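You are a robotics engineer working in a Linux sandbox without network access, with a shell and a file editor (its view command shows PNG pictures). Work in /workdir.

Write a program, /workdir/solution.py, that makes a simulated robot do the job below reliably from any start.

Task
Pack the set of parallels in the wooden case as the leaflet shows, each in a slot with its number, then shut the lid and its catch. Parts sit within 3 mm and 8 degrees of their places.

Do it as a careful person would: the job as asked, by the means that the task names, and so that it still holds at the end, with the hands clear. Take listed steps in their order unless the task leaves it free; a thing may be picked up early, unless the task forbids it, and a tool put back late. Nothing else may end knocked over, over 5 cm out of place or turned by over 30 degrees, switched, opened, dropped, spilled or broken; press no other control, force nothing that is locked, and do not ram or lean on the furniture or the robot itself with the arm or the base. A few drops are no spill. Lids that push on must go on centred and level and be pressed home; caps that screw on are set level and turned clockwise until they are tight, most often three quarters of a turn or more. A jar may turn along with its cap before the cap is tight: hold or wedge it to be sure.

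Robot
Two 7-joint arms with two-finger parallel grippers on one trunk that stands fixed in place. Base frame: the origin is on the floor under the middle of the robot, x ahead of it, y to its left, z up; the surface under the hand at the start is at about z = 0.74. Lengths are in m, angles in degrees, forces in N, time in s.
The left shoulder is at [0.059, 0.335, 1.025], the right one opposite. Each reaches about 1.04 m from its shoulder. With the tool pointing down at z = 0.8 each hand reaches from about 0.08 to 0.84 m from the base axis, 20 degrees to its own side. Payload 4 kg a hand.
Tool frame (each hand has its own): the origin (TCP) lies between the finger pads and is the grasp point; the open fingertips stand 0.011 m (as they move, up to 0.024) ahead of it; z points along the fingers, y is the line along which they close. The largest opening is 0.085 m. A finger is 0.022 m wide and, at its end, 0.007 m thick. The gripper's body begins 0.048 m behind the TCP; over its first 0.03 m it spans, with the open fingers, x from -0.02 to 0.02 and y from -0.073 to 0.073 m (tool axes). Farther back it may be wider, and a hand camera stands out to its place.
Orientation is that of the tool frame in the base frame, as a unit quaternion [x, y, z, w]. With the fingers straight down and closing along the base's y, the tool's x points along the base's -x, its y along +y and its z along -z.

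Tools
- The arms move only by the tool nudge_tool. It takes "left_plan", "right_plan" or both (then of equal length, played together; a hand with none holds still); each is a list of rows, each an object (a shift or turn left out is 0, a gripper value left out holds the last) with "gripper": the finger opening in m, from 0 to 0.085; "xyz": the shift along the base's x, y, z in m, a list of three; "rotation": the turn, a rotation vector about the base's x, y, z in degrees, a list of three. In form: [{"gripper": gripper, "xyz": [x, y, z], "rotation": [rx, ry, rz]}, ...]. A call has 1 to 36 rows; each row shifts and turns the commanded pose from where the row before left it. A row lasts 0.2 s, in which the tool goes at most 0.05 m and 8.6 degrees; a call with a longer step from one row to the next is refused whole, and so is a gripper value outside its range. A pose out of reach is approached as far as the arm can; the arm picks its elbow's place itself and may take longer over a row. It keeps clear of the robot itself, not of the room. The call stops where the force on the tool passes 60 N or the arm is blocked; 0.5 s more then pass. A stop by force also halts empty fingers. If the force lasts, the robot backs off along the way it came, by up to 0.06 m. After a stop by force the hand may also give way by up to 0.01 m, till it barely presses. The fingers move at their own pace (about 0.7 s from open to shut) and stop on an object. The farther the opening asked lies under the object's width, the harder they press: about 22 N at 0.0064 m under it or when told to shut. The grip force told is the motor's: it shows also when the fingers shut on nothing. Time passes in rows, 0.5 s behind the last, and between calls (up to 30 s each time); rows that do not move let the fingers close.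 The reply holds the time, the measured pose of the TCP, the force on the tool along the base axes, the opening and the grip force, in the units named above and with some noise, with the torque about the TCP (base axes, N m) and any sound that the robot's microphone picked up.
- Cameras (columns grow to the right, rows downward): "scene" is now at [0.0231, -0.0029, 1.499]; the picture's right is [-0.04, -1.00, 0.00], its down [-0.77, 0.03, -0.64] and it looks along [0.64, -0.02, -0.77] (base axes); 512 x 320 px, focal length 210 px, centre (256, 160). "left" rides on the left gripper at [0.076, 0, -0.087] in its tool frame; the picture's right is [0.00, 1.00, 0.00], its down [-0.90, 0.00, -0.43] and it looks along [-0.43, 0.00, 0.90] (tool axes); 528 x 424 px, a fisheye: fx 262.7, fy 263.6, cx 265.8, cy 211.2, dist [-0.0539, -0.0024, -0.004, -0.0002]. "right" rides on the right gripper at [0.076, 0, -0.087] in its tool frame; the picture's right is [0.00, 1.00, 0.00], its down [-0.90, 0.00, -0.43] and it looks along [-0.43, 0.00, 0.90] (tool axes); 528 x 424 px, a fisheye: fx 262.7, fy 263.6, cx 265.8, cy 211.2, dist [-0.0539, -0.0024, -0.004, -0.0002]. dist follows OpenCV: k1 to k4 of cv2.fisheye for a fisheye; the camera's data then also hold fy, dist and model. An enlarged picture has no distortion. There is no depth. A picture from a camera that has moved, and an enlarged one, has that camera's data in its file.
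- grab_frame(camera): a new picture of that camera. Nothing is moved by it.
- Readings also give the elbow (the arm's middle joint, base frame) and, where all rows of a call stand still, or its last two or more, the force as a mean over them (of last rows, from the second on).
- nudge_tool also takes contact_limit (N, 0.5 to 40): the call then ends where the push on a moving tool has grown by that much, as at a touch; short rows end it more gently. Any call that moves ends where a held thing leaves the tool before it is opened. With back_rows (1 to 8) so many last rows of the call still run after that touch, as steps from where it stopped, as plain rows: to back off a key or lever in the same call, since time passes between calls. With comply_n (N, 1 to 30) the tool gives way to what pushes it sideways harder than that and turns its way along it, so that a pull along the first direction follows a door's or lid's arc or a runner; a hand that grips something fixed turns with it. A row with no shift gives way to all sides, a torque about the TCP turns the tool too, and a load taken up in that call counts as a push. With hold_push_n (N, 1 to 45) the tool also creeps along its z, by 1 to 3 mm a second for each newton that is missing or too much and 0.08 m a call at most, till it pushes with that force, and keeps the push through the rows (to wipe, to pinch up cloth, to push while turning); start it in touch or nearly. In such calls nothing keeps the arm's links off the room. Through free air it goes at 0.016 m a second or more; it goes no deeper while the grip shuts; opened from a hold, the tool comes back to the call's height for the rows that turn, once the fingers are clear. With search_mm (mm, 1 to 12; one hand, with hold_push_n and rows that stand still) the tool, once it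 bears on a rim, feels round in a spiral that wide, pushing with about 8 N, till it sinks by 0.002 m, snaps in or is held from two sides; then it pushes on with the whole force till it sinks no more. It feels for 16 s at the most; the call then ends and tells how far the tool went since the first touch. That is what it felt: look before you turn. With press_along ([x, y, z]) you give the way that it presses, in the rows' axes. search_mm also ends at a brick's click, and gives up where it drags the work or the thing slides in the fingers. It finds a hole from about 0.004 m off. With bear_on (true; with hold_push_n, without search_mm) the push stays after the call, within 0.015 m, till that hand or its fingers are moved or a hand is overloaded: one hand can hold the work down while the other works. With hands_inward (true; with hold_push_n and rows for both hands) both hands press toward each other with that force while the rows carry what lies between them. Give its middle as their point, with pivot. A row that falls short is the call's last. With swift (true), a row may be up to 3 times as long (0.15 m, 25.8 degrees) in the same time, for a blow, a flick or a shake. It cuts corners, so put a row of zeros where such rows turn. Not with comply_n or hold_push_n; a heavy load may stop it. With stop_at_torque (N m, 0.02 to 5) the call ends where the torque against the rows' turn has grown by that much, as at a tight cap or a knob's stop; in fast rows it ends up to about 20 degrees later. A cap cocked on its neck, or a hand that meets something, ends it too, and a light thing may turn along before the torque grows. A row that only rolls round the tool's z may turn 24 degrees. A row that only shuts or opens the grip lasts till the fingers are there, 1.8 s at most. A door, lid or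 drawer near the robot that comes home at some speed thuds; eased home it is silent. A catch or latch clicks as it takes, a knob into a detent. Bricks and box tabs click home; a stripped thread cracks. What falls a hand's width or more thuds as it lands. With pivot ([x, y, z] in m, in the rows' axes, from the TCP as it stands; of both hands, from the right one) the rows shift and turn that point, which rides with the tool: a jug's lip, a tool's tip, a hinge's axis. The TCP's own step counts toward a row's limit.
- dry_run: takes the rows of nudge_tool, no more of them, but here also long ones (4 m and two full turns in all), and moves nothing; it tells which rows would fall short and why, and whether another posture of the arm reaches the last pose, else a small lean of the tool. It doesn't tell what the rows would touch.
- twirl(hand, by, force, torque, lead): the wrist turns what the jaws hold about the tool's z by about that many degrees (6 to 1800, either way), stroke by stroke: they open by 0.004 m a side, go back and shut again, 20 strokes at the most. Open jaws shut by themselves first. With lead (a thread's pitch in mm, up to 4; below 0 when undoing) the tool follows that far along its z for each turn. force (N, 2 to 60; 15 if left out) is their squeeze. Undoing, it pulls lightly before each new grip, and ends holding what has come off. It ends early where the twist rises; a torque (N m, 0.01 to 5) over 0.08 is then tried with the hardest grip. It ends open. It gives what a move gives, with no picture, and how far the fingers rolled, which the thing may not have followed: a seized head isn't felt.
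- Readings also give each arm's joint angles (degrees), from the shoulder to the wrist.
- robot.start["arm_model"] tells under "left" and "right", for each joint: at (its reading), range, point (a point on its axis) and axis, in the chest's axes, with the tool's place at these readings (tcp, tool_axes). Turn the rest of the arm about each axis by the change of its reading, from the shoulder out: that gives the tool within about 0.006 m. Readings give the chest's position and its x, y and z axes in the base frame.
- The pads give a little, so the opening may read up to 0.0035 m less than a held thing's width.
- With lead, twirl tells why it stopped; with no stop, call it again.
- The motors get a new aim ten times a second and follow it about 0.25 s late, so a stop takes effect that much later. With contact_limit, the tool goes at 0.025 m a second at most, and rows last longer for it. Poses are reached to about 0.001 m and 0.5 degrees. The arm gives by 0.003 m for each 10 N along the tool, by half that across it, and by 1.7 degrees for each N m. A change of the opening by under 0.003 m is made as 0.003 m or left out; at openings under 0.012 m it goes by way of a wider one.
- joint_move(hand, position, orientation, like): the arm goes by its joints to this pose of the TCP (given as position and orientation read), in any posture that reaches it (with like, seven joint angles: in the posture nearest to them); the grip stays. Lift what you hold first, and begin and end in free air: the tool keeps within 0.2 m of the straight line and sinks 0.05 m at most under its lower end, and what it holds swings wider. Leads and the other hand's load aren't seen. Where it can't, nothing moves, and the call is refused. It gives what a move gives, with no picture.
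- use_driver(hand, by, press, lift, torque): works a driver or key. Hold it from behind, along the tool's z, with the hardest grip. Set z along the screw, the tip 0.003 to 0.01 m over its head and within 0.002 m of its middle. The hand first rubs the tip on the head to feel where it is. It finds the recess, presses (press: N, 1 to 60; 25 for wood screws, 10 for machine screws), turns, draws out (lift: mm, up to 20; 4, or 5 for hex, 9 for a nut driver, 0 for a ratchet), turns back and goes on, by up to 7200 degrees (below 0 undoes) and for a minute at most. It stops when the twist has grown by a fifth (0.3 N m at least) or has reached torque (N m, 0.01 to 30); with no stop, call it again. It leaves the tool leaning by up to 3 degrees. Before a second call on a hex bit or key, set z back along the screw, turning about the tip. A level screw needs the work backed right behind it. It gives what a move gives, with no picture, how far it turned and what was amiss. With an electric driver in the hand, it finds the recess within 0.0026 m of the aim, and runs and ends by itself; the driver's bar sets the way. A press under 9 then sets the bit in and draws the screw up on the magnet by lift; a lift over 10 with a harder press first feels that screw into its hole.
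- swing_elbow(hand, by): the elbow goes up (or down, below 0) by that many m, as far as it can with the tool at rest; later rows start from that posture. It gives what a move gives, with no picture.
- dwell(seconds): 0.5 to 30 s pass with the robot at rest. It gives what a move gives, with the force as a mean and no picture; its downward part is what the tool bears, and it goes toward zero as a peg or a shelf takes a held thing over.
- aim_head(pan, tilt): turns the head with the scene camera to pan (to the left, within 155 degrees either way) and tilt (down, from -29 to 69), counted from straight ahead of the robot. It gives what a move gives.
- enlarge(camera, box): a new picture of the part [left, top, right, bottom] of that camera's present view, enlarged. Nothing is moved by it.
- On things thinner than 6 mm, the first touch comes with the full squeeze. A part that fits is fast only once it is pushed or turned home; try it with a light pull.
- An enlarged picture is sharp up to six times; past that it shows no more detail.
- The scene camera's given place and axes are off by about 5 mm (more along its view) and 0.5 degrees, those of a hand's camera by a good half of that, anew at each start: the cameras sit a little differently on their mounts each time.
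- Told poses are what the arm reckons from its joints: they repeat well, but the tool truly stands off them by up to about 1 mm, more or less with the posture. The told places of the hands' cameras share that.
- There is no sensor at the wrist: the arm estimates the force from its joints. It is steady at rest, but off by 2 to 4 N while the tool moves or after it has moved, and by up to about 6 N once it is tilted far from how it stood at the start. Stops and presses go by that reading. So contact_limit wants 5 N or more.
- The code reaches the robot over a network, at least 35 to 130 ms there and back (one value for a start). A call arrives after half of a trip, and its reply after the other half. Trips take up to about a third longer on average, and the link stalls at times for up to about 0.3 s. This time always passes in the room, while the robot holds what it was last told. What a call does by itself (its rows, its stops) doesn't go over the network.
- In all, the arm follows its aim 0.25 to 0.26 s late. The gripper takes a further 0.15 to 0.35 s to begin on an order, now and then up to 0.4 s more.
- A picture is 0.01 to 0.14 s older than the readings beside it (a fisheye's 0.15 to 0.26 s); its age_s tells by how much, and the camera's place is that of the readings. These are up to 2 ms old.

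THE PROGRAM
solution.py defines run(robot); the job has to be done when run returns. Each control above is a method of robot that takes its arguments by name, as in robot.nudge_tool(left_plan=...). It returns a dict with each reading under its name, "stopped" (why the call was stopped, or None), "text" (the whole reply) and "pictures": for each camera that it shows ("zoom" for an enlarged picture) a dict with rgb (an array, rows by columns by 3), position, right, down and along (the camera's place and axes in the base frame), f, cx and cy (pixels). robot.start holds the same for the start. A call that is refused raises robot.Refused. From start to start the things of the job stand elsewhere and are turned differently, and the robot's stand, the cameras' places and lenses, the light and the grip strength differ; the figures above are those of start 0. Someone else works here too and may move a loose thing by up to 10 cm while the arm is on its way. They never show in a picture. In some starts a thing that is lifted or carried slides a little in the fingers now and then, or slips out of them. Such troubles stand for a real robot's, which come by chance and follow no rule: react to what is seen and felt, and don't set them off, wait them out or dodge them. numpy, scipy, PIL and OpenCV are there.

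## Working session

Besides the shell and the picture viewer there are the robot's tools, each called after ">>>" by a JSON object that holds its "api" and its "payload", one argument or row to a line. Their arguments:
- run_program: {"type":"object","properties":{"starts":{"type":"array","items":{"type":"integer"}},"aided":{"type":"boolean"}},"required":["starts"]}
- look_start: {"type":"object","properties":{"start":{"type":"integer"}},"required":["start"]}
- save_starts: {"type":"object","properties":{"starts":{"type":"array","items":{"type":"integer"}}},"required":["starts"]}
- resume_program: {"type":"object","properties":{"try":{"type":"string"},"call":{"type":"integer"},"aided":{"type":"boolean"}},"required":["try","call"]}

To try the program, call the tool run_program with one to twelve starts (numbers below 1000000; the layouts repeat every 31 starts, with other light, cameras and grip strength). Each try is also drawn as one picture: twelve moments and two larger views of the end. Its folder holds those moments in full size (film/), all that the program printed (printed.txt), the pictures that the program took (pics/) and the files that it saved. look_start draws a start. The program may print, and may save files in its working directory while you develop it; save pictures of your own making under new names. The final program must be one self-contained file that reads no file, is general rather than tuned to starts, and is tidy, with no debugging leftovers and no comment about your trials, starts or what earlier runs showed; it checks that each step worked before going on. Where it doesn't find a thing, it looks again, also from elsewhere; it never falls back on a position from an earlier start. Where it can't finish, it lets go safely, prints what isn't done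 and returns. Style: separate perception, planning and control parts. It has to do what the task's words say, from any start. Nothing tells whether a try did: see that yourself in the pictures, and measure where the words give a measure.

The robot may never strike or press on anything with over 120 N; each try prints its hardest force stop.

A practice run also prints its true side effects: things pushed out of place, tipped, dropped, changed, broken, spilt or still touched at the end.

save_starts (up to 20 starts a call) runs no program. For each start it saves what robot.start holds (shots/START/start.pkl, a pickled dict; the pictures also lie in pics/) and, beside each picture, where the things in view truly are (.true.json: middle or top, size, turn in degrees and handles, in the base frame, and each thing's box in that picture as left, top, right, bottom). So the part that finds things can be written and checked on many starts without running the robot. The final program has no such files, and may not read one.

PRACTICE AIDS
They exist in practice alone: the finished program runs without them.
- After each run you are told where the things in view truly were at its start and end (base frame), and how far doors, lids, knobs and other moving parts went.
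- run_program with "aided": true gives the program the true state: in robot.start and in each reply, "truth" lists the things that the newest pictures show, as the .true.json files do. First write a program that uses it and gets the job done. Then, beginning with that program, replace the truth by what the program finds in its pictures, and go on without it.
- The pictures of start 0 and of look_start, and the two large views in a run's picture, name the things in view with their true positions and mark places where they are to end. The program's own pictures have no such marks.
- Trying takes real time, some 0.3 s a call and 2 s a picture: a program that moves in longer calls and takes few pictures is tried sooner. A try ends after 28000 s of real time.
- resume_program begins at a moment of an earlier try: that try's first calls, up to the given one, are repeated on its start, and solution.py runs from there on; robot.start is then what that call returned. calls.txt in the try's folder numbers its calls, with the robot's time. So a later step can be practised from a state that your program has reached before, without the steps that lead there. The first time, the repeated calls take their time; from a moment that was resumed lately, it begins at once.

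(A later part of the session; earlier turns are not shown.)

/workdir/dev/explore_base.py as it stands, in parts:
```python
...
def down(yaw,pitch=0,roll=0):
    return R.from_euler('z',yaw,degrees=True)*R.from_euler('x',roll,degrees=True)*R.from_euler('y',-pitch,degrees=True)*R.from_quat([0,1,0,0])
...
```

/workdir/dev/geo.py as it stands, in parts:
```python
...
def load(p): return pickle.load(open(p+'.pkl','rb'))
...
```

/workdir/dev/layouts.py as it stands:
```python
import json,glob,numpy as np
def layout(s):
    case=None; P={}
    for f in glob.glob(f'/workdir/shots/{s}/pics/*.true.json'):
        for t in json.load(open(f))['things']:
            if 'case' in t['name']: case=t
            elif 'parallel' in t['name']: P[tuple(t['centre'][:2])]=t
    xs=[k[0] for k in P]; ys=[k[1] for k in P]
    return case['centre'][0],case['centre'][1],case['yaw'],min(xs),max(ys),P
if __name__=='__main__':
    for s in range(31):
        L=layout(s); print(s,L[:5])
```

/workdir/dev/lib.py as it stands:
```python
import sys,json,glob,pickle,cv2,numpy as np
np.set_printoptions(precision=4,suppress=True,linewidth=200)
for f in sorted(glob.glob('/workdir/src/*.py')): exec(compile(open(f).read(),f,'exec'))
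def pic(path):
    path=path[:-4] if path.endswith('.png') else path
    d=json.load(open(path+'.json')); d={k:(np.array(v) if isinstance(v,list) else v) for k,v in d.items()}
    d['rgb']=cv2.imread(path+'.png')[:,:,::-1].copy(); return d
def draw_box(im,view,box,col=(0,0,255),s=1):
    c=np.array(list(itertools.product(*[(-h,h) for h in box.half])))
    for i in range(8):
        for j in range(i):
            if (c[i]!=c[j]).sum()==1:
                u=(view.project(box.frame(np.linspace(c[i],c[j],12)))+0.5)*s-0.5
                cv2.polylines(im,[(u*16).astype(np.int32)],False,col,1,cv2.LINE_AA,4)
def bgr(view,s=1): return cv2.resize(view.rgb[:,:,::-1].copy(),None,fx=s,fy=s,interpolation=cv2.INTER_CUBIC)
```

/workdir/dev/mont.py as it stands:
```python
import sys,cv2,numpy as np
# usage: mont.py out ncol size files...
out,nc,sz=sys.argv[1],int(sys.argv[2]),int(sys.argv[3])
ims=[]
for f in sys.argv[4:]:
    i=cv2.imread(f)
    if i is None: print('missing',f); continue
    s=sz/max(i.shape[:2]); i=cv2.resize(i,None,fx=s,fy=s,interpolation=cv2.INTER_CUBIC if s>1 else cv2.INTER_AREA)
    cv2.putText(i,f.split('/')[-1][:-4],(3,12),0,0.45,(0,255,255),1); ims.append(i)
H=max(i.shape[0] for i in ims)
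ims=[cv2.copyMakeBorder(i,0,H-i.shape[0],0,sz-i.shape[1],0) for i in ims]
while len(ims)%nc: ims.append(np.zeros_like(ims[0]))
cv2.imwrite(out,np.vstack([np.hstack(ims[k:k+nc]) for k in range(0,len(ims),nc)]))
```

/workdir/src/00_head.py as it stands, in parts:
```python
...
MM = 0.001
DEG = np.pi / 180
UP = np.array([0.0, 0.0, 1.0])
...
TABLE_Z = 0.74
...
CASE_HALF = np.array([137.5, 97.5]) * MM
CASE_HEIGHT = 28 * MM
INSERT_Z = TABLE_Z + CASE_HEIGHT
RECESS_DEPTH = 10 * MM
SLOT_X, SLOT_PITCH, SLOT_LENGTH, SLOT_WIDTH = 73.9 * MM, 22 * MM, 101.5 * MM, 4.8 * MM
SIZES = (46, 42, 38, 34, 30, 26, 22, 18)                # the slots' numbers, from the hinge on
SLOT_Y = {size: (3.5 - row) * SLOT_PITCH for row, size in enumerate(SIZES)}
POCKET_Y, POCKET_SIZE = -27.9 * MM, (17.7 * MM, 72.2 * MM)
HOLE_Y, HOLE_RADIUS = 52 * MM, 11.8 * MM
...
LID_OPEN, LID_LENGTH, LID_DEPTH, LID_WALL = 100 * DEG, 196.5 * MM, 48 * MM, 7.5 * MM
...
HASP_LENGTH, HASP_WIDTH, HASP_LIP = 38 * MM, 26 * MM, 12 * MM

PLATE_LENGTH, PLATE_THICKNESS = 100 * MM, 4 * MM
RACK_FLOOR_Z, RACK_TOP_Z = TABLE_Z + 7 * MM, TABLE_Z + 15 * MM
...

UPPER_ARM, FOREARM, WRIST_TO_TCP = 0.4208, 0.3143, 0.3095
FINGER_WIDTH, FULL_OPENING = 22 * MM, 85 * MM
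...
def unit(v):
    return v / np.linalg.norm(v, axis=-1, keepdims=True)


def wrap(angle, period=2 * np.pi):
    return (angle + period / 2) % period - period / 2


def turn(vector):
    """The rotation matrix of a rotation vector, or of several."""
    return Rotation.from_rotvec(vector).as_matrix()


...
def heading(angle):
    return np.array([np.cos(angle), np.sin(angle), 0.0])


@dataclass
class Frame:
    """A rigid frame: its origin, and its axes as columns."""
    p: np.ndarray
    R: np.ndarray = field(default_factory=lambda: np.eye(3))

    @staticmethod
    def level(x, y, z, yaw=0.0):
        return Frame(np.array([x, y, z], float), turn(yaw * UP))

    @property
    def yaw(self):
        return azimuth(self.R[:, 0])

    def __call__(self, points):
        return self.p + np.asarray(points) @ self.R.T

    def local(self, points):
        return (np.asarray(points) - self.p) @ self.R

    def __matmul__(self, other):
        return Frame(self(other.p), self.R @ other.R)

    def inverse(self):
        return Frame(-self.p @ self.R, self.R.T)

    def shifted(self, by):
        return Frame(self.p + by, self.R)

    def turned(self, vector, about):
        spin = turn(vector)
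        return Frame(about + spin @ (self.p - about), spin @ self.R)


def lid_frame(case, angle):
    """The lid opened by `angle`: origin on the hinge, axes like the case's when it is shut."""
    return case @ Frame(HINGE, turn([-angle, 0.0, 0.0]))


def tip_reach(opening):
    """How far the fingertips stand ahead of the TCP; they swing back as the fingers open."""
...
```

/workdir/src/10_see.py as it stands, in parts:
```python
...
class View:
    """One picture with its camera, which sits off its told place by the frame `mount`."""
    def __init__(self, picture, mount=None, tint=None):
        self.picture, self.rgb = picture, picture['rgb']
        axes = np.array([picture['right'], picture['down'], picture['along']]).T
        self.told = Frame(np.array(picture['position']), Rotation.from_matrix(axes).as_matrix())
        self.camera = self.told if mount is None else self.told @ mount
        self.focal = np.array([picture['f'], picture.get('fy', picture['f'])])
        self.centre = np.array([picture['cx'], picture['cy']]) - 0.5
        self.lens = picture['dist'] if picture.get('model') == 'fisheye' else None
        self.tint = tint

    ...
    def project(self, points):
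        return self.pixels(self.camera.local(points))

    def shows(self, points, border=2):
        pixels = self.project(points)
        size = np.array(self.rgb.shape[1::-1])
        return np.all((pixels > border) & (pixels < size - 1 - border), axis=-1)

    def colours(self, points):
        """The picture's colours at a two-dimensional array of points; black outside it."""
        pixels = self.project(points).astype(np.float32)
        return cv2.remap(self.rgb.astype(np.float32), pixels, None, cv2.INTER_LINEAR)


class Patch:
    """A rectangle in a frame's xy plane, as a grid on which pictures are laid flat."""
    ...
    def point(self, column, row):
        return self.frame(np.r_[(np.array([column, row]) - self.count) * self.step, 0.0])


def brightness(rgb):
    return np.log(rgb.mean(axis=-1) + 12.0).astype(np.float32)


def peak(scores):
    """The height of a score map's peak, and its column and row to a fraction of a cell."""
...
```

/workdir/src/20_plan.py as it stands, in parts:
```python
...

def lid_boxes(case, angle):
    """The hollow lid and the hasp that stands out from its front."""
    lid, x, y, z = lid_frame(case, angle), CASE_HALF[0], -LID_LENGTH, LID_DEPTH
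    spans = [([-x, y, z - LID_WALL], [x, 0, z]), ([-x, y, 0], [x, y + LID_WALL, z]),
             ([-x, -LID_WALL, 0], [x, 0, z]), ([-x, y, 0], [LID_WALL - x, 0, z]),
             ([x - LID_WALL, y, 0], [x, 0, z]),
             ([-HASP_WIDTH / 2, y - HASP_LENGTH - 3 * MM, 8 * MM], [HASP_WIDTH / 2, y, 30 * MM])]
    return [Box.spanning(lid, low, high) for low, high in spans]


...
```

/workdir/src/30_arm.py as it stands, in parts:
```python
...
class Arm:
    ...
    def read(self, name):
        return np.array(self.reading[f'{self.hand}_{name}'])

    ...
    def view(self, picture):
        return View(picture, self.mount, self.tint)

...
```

View /workdir/pics/a.png

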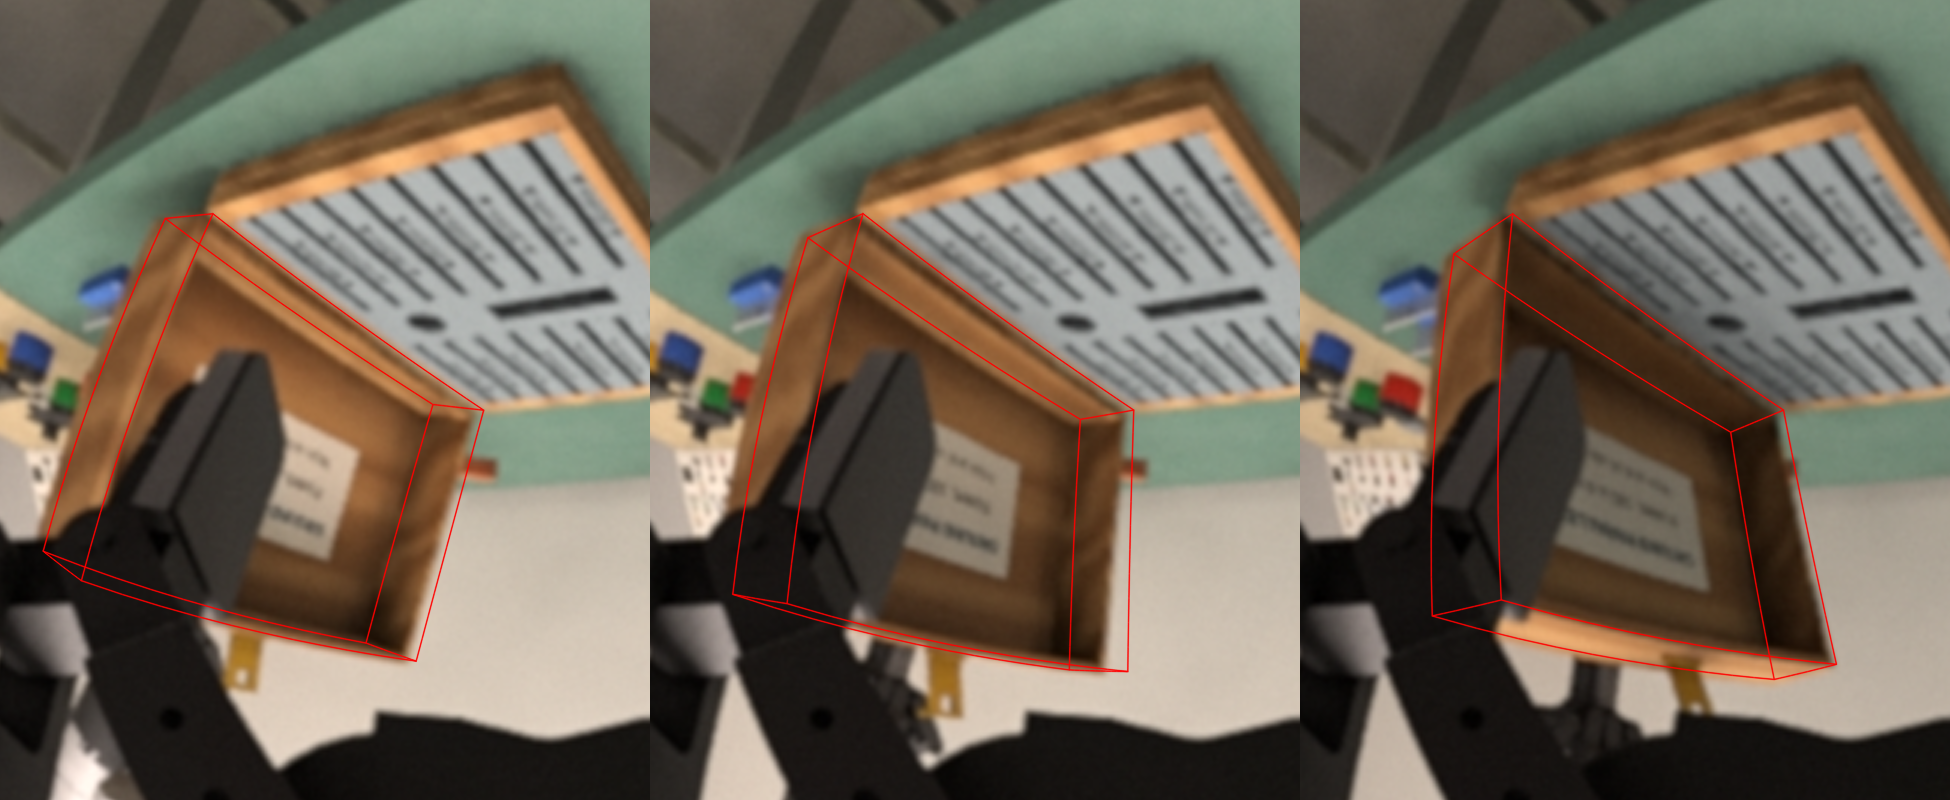

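```bash
cd /workdir
python3 dev/mont.py pics/a.png 4 440 runs/005_start5/{bot1z,bot2z,stone1z,stone2z,rack1z,rack2z,rack3z,rack4z,grip,gripz,g12z}.png runs/004_start0/grip1_z.png
```

```text
(no output)
```

View /workdir/pics/a.png

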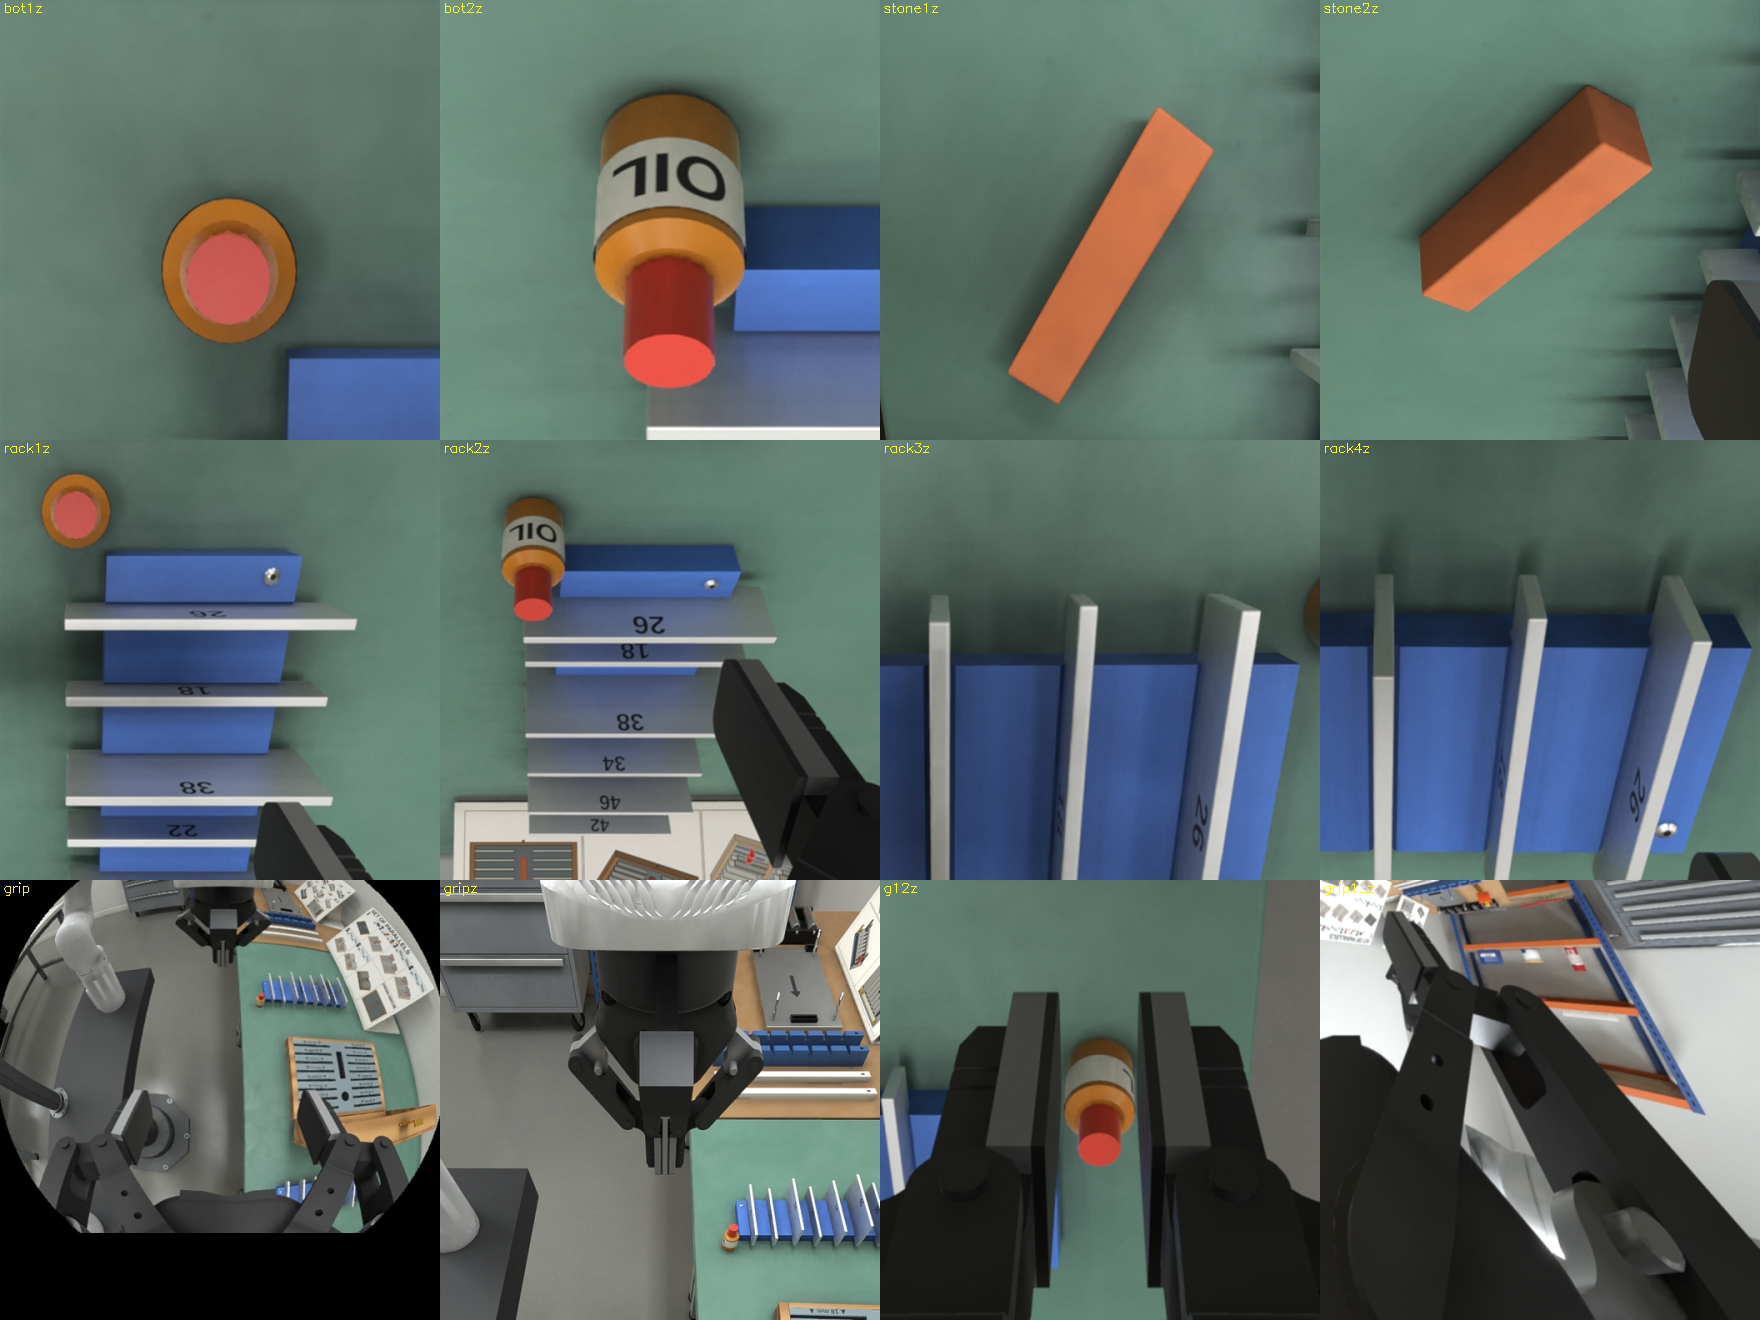

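```bash
cd /workdir && cat > /tmp/t.py <<'E'
exec(open('/workdir/dev/lib.py').read())
ims=[]
for f in ['runs/007_start19/pics/008_left','runs/007_start7/pics/008_left','runs/007_start5/pics/008_left','runs/008_start21/pics/008_right','runs/007_start19/pics/003_left','runs/007_start5/pics/003_left']:
    v=View(pic(f)); P=Patch(Frame.level(0.68,0.05,0.74),(0.40,0.65),2*MM)
    im=v.colours(P.points)[:,:,::-1].astype(np.uint8).transpose(1,0,2)[::-1,::-1].copy()
    for x in np.arange(0.3,1.08,0.1):
        r=int(round((1.08-x)/0.002)); cv2.line(im,(0,r),(8,r),(0,0,255)); cv2.putText(im,f'{x:.1f}',(8,r+4),0,.4,(0,0,255))
    for y in np.arange(-0.5,0.7,0.1):
        c=int(round((0.70-y)/0.002)); cv2.line(im,(c,0),(c,8),(0,0,255)); cv2.putText(im,f'{y:.1f}',(c-10,20),0,.4,(0,0,255))
    ims.append(im)
cv2.imwrite('pics/a.png',np.vstack([np.hstack(ims[:3]),np.hstack(ims[3:])]))
import sys; sys.path.insert(0,'dev'); import geo
c=geo.load('runs/003_start22/leaf_z0')
a,b=geo.onz(c,(144,223),0.74),geo.onz(c,(480,214),0.74); print(a,b)
for u,foot in(((148,459),a),((484,457),b)):
    d=geo.ray(c,u); e=(b-a)/np.linalg.norm(b-a); t=((foot-c['position'])@e)/(d@e); print(c['position']+t*d)
E
python3 /tmp/t.py
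```

```text
[0.7972 0.1953 0.74  ] [0.7856 0.6192 0.74  ]
[0.9462 0.1994 1.0032]
[0.9368 0.6234 1.0036]
```

View /workdir/pics/a.png

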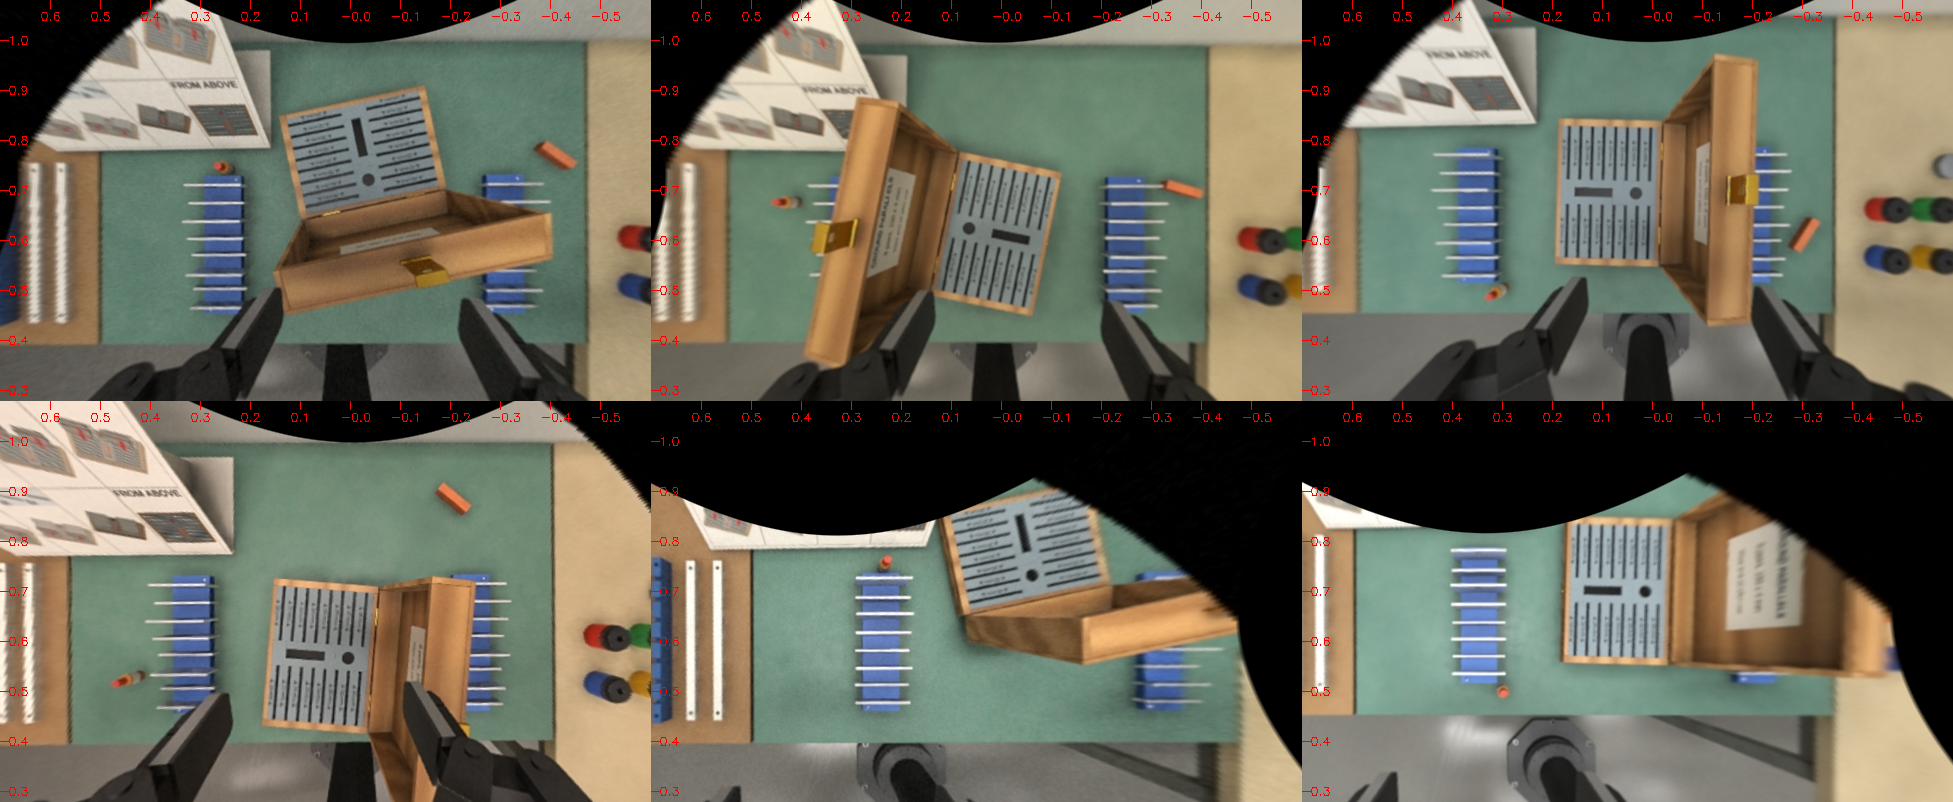

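```bash
cd /workdir
python3 - <<'E'
import re
p='/workdir/src/00_head.py'; s=open(p).read()
old=s[s.index("PLATE_LENGTH, PLATE_THICKNESS"):s.index("UPPER_ARM, FOREARM")]
new='''RACK_SIZE, RACK_FLOOR_Z = np.array([264.0, 70.0, 15.0]) * MM, TABLE_Z + 7 * MM
LEAFLET_HEIGHT, LEAFLET_LEAN = 0.305, 30 * DEG

'''
s=s.replace(old,new)
s=s.replace('''def lid_frame(case, angle):''','''@dataclass
class Box:
    frame: Frame
    half: np.ndarray

    @staticmethod
    def spanning(frame, low, high):
        low, high = np.array(low, float), np.array(high, float)
        return Box(frame @ Frame((low + high) / 2), (high - low) / 2)

    def grown(self, by):
        return Box(self.frame, self.half + by)

    def distance(self, points):
        d = np.abs(self.frame.local(points)) - self.half
        return np.linalg.norm(np.maximum(d, 0), axis=-1) + np.minimum(d.max(axis=-1), 0)

    def points(self, step=np.inf):
        """Its corners, or points all through it."""
        ticks = [np.linspace(-h, h, int(2 * h / step) + 2) for h in self.half]
        return self.frame(np.array(list(itertools.product(*ticks))))


@dataclass(frozen=True)
class Kind:
    """A kind of part. Its frame has the origin in the middle of its top, and x along it."""
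    name: str
    size: tuple             # length, width and height
    top: tuple              # length and width of the top face
    colour: tuple           # weights of red, green and blue under which that face stands out
    seats: tuple            # x, y and turn of its places in the case
    is_round: bool = False

    @property
    def height(self):
        return self.size[2]

    def rim(self):
        """The outline of the top face."""
        if self.is_round:
            return np.array([self.top[0] / 2 * heading(a * DEG) for a in range(0, 360, 15)])
        return np.array([[1, 1, 0], [-1, 1, 0], [-1, -1, 0], [1, -1, 0]]) * np.r_[self.top, 0] / 2

    def box(self, frame):
        return Box(frame @ Frame(-self.height / 2 * UP), np.array(self.size) / 2)

    def seat(self, k):
        x, y, yaw = self.seats[k]
        return Frame.level(x, y, self.height - RECESS_DEPTH, yaw)


STONE = Kind('oilstone', (70 * MM, 16 * MM, 20 * MM), (70 * MM, 16 * MM), (1, 0, -0.5),
             ((0, POCKET_Y, np.pi / 2),))
BOTTLE = Kind('oil bottle', (22 * MM, 22 * MM, 42 * MM), (12.4 * MM, 12.4 * MM), (1, -1, 1),
              ((0, HOLE_Y, 0),), is_round=True)
PARALLELS = {size: Kind(f'{size} mm parallel', (100 * MM, 4 * MM, size * MM), (100 * MM, 4 * MM),
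                        (0.4, 0.3, 0.3), ((-SLOT_X, y, 0), (SLOT_X, y, 0)))
             for size, y in SLOT_Y.items()}


@dataclass(eq=False)
class Part:
    kind: Kind
    frame: Frame
    seat: int = None        # which of its kind's seats it is packed in

    def box(self):
        return self.kind.box(self.frame)


def case_box(case):
    return Box.spanning(case, np.r_[-CASE_HALF, -CASE_HEIGHT], np.r_[CASE_HALF, 0])


def lid_frame(case, angle):''')
open(p,'w').write(s)

p='/workdir/src/20_plan.py'; s=open(p).read()
old=s[s.index("@dataclass\nclass Box"):s.index("def lid_boxes")]
s=s.replace(old,'')
open(p,'w').write(s)
E
cat > src/12_see_parts.py <<'E'
# ---- the bench and the loose parts ----------------------------------------------------
def hues(rgb):
    """How red and how blue colours are against their green."""
    rgb = np.log(np.asarray(rgb, np.float32) + 12)
    return rgb[..., [0, 2]] - rgb[..., 1:2]


def bench_tint(view):
    """The hue of the green bench top in this camera; all other hues are told from it."""
    hue = hues(view.rgb).reshape(-1, 2)
    return np.median(hue[(hue[:, 0] < -0.15) & (hue[:, 1] < 0)], axis=0)


def spread(mask, cells):
    return cv2.dilate(mask.astype(np.uint8), np.ones((2 * cells + 1,) * 2, np.uint8)) > 0


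def blobs(mask, least):
    count, labels, stats, _ = cv2.connectedComponentsWithStats(mask.astype(np.uint8))
    return [labels == k for k in range(1, count) if stats[k, cv2.CC_STAT_AREA] >= least]


class BenchMap:
    """A picture laid flat on the bench, without the parts of it that the case takes up."""
    STEP = 1.5 * MM

    def __init__(self, view, case):
        self.view = view
        self.patch = Patch(Frame.level(0.67, 0.0, TABLE_Z), (0.42, 0.66), self.STEP)
        lid = Box.spanning(lid_frame(case, LID_OPEN), [-CASE_HALF[0], -LID_LENGTH - HASP_LENGTH, 0],
                           [CASE_HALF[0], 0, LID_DEPTH])
        hidden = np.zeros(view.rgb.shape[:2], np.uint8)
        for box in (case_box(case), lid):
            outline = view.project(box.grown(4 * MM).points(0.03)).astype(np.int32)
            cv2.fillConvexPoly(hidden, cv2.convexHull(outline), 1)
        pixels = view.project(self.patch.points).astype(np.float32)
        rgb = view.colours(self.patch.points)
        self.seen = (cv2.remap(hidden, pixels, None, cv2.INTER_NEAREST) == 0) & (rgb.max(axis=-1) > 45)
        self.red, self.blue = np.moveaxis(cv2.blur(hues(rgb), (2, 2)) - view.tint, -1, 0)
        self.green = self.seen & (np.hypot(self.red, self.blue) < 0.13)
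        self.light = brightness(rgb) - np.median(brightness(rgb)[self.green])

    def on_green(self, blob):
        """The share of green in what shows around a blob."""
        around = spread(blob, 10) & ~spread(blob, 4) & self.seen & (self.blue < 0.4)
        return self.green[around].mean() if around.any() else 0.0

    def raised(self, points, height):
        """Where the sight lines to points of the bench pass at a height above it."""
        eye = self.view.camera.p
        return points + (eye - points) * height / (eye[2] - TABLE_Z)

    def rectangle(self, blob, height):
        """A blob as a level rectangle at that height: its frame, length and width."""
        points = self.raised(self.patch.points[blob], height)
        middle, sides, angle = cv2.minAreaRect(points[:, :2].astype(np.float32))
        yaw = wrap((angle + (90 if sides[0] < sides[1] else 0)) * DEG, np.pi)
        return Frame.level(*middle, TABLE_Z + height, yaw), max(sides), min(sides)

    def slant(self, frame):
        sight = frame.p - self.view.camera.p
        return np.linalg.norm(sight[:2]) / -sight[2]

    def racks(self):
        """The blue racks, each with a mark for how well it shows."""
        blue = ~spread(~spread(self.seen & (self.blue > 0.45), 8), 8)
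        for blob in blobs(blue, 4000):
            frame, length, width = self.rectangle(blob, RACK_SIZE[2])
            miss = abs(length - RACK_SIZE[0]) + abs(width - RACK_SIZE[1])
            if miss < 0.06 and self.on_green(blob) > 0.4:
                yield 1 - 10 * miss - 0.3 * self.slant(frame), frame

    def stones(self):
        orange = self.seen & (self.red > 0.7) & (self.blue < -0.1) & (self.blue > -0.65)
        for blob in blobs(orange, 250):
            frame, length, width = self.rectangle(blob, STONE.height / 2)
            if 0.055 < length < 0.1 and width < 0.055 and self.on_green(blob) > 0.5:
                yield (1 - 10 * abs(length - STONE.size[0]) - 0.5 * self.slant(frame),
                       frame.shifted(STONE.height / 2 * UP))

    def bottles(self):
        cap = self.seen & (self.red > 0.8) & (self.red + 2 * self.blue > 0.62)
        for blob in blobs(cap, 18):
            frame, length, _ = self.rectangle(blob, BOTTLE.height - 5 * MM)
            near = spread(blob, 10) & ~blob
            amber = np.sum(near & (self.red > 0.55) & (self.blue < -0.45))
            if length < 0.03 and amber > 8 and self.on_green(blob) > 0.35:
                yield 1 - 0.5 * self.slant(frame), Frame(frame.p + 5 * MM * UP)

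    def top(self):
        """Points of the bench that show green."""
        return self.patch.points[~spread(~self.green, 4)][:, :2]

    def leaflet(self, bench):
        """The two ends of the foot of the leaflet, where it stands on the bench, or None."""
        paper = self.seen & (self.light > 0.25) & (np.hypot(self.red - 0.35, self.blue - 0.08) < 0.2)
        paper &= bench.distance(self.patch.points) < 0
        paper = ~spread(~spread(spread(~spread(~paper, 3), 3), 6), 6)
        sheets = blobs(paper, 2500)
        if not sheets:
            return None
        points = self.patch.points[max(sheets, key=np.sum)]
        foot = points[points[:, 0] < points[:, 0].min() + 0.03]
        return foot.min(axis=0), foot.max(axis=0)


def fit_top(view, kind, frame, freedom, search):
    """The frame near the given one that lays a part's top face on the picture's edges.

    `freedom` says how far it is likely off: three shifts and three turns in its own axes.
    Also returned is the share of the outline that was found, on the worse of its two ways.
    """
    shade = cv2.GaussianBlur(view.rgb.astype(np.float32) @ np.float32(kind.colour), (0, 0), 1.0)
    rim = kind.rim()
    shares = [0.5] if kind.is_round else np.linspace(0.2, 0.8, 7)
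    ways = np.repeat(np.roll(rim, -1, axis=0) - rim, len(shares), axis=0)
    points = np.repeat(rim, len(shares), axis=0) + np.tile(shares, len(rim))[:, None] * ways
    outward = unit(np.cross(ways, UP))
    x = np.zeros(6)

    def placed(x):
        return frame @ Frame(x[:3] * freedom[:3], turn(x[3:] * freedom[3:]))

    for span in (search, search / 2, 0.7 * MM):
        pixels = view.project(placed(x)(points))
        along = unit(view.project(placed(x)(points + 0.01 * ways)) - pixels)
        normals = np.c_[along[:, 1], -along[:, 0]]
        stride = np.sum((view.project(placed(x)(points + MM * outward)) - pixels) * normals, axis=1)
        normals *= np.sign(stride)[:, None]
        far = int(span / MM * np.abs(stride).max()) + 3
        lines = pixels[:, None] + np.arange(-far, far + 1)[:, None] * normals[:, None]
        profiles = cv2.remap(shade, lines.astype(np.float32), None, cv2.INTER_LINEAR,
                             borderMode=cv2.BORDER_REPLICATE)
        drops = -np.gradient(profiles, axis=1) / np.percentile(profiles, 90)
        strength, place = zip(*[peak(drop[None]) for drop in drops])
        offsets = np.array(place)[:, 0] - far
        good = (np.array(strength) > 0.025) & (np.abs(offsets) < far - 0.5)
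        edges = pixels + offsets[:, None] * normals

        def misses(x):
            return np.sum((view.project(placed(x)(points)) - edges) * normals, axis=1) * good

        x = least_squares(lambda x: np.r_[misses(x) / 0.7, x], x, loss='soft_l1').x
    good &= np.abs(misses(x)) < 1.5
    sides = good.reshape(4, -1).mean(axis=1)
    return placed(x), sides.min()


def match_top(view, kind, around, half, yaws):
    """Where a part's top face fits a picture near a frame: score maps, one for each turn."""
    step = 0.5 * MM
    fine = Patch(Frame(np.zeros(3)), np.array(kind.top) / 2 + 4 * MM, step)
    share = np.abs(fine.xy) / (np.array(kind.top) / 2)
    inside = np.linalg.norm(share, axis=-1) < 1 if kind.is_round else share.max(axis=-1) < 1
    pattern = cv2.GaussianBlur(inside.astype(np.float32), (0, 0), 1.0)
    for yaw in yaws:
        patch = Patch(around @ Frame.level(0, 0, 0, yaw), fine.count * step + half, step)
        flat = view.colours(patch.points) @ np.float32(kind.colour)
        yield Patch(patch.frame, half, step), cv2.matchTemplate(flat, pattern, cv2.TM_CCOEFF_NORMED)


STANDING = np.array([5 * MM, 5 * MM, 0.5 * MM, 0.2 * DEG, 0.2 * DEG, 5 * DEG])


def locate(view, kind, guess, half, turns=(0.0,)):
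    """The frame of a part that stands near a guess, or None."""
    found = [(*peak(scores), patch)
             for patch, scores in match_top(view, kind, guess, np.array([half, half]), turns)]
    score, place, patch = max(found, key=lambda f: f[0])
    frame, share = fit_top(view, kind, Frame(patch.point(*place), patch.frame.R), STANDING, 2 * MM)
    return frame if score > 0.45 and share > 0.4 else None


def find_parallels(view, rack):
    """The parallels that stand across a rack, each known by the height of its top."""
    kind = PARALLELS[34]
    around = Frame.level(*rack.p[:2], RACK_FLOOR_Z + kind.height, rack.yaw + np.pi / 2)
    half = np.array([12 * MM, RACK_SIZE[0] / 2 + 10 * MM])
    patch, scores = next(match_top(view, kind, around, half, [0.0]))
    freedom = STANDING * [1, 1, 60, 1, 1, 1]
    parts = []
    while scores.max() > 0.45:
        _, (column, row) = peak(scores)
        scores[max(int(row) - 20, 0):int(row) + 21] = 0
        frame, share = fit_top(view, kind, Frame(patch.point(column, row), around.R), freedom, 7 * MM)
        height = (frame.p[2] - RACK_FLOOR_Z) / MM
        size = min(SIZES, key=lambda size: abs(size - height))
        if share > 0.4 and abs(size - height) < 1.8:
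            top = Frame.level(*frame.p[:2], RACK_FLOOR_Z + size * MM, frame.yaw)
            parts.append(Part(PARALLELS[size], top))
    return parts


E
cat > /tmp/t.py <<'E'
exec(open('/workdir/dev/lib.py').read())
sys.path.insert(0,'dev'); from layouts import layout
import time
out={}
for s in range(31):
    cx,cy,yaw,x0,yl,P=layout(s); case=Frame.level(cx,cy,INSERT_Z,yaw*DEG)@Frame(np.array([0,0.003,0]))
    st=[];bo=[];ra=[]
    for cam in('left','right','scene'):
        v=View(pic(f'shots/{s}/pics/000_{cam}')); v.tint=bench_tint(v); m=BenchMap(v,case)
        st+=[(round(a,2),f.p[:2].round(3).tolist(),round(f.yaw/DEG)) for a,f in m.stones()]
        bo+=[(round(a,2),f.p[:2].round(3).tolist()) for a,f in m.bottles()]
    f=lambda L:[(float(x[0]),)+x[1:] for x in sorted(L,reverse=True)]
    print(s,'S',f(st),'B',f(bo))
E
time python3 /tmp/t.py
```

```text
0 S [] B [(0.7, [0.567, 0.38])]
1 S [] B [(0.52, [0.608, 0.413])]
2 S [(0.57, [0.621, -0.358], -17)] B [(0.52, [0.637, 0.4])]
3 S [(0.75, [0.498, -0.332], -33)] B [(0.55, [0.452, 0.125])]
4 S [(0.79, [0.493, -0.113], -52), (0.51, [0.489, -0.117], -51), (0.25, [0.495, -0.141], -51)] B [(0.78, [0.578, 0.162]), (0.48, [0.583, 0.141])]
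5 S [(0.64, [0.611, -0.284], -32), (0.59, [0.611, -0.297], -33)] B [(0.33, [0.502, 0.311])]
6 S [(0.56, [0.65, -0.366], -90)] B [(0.65, [0.448, 0.451])]
7 S [(0.44, [0.695, -0.36], 74)] B [(0.69, [0.676, 0.399]), (0.54, [0.688, 0.411])]
8 S [] B [(0.89, [0.467, 0.117]), (0.38, [0.454, 0.12])]
9 S [(0.53, [0.83, -0.277], -21), (0.36, [0.818, -0.282], -20)] B [(0.47, [0.58, 0.5])]
10 S [(0.15, [0.531, -0.342], -51)] B [(0.58, [0.474, 0.159])]
11 S [(0.72, [0.518, -0.299], 4), (0.11, [0.511, -0.297], 5)] B [(0.62, [0.664, 0.22]), (0.34, [0.663, 0.226])]
12 S [(0.6, [0.636, -0.34], -10)] B []
13 S [(0.7, [0.473, -0.379], 0), (0.65, [0.472, -0.381], 0)] B [(0.75, [0.48, 0.075]), (0.51, [0.474, 0.081])]
14 S [] B [(0.67, [0.5, 0.422])]
15 S [(0.84, [0.451, -0.207], -79), (0.31, [0.453, -0.216], -77)] B [(0.73, [0.492, 0.457]), (0.43, [0.491, 0.472])]
16 S [] B [(0.66, [0.565, 0.438]), (0.52, [0.569, 0.439])]
17 S [] B [(0.8, [0.488, 0.167]), (0.55, [0.493, 0.171]), (0.44, [0.491, 0.167])]
18 S [] B [(0.55, [0.467, 0.11])]
19 S [] B [(0.58, [0.752, 0.234])]
20 S [(0.54, [0.602, -0.14], -47)] B [(0.68, [0.544, 0.357])]
21 S [(0.58, [0.861, -0.193], 51), (0.28, [0.88, -0.219], 50)] B [(0.7, [0.535, 0.41]), (0.23, [0.533, 0.401])]
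22 S [(0.39, [0.773, -0.322], 6)] B [(0.79, [0.472, 0.099]), (0.6, [0.471, 0.102]), (0.46, [0.453, 0.098])]
23 S [] B [(0.8, [0.45, 0.368])]
24 S [(0.63, [0.499, -0.388], 11), (0.46, [0.505, -0.39], 12)] B [(0.46, [0.488, 0.129])]
25 S [(0.45, [0.858, -0.266], 51)] B [(0.65, [0.569, 0.475]), (0.44, [0.584, 0.477])]
26 S [(0.67, [0.675, -0.39], 84), (0.27, [0.677, -0.386], 84)] B [(0.73, [0.415, 0.363]), (0.68, [0.416, 0.373])]
27 S [(0.53, [0.757, -0.109], 70), (0.46, [0.759, -0.123], 69)] B [(0.67, [0.511, 0.521]), (0.53, [0.517, 0.538])]
28 S [(0.82, [0.499, -0.231], 51), (0.56, [0.492, -0.213], 49), (0.51, [0.493, -0.225], 52)] B [(0.92, [0.415, 0.152])]
29 S [] B [(-0.09, [0.72, 0.431])]
30 S [(0.39, [0.839, -0.194], -49)] B [(0.7, [0.667, 0.33]), (0.57, [0.671, 0.332])]
real	0m17.632s
user	0m14.907s
sys	0m0.825s
```

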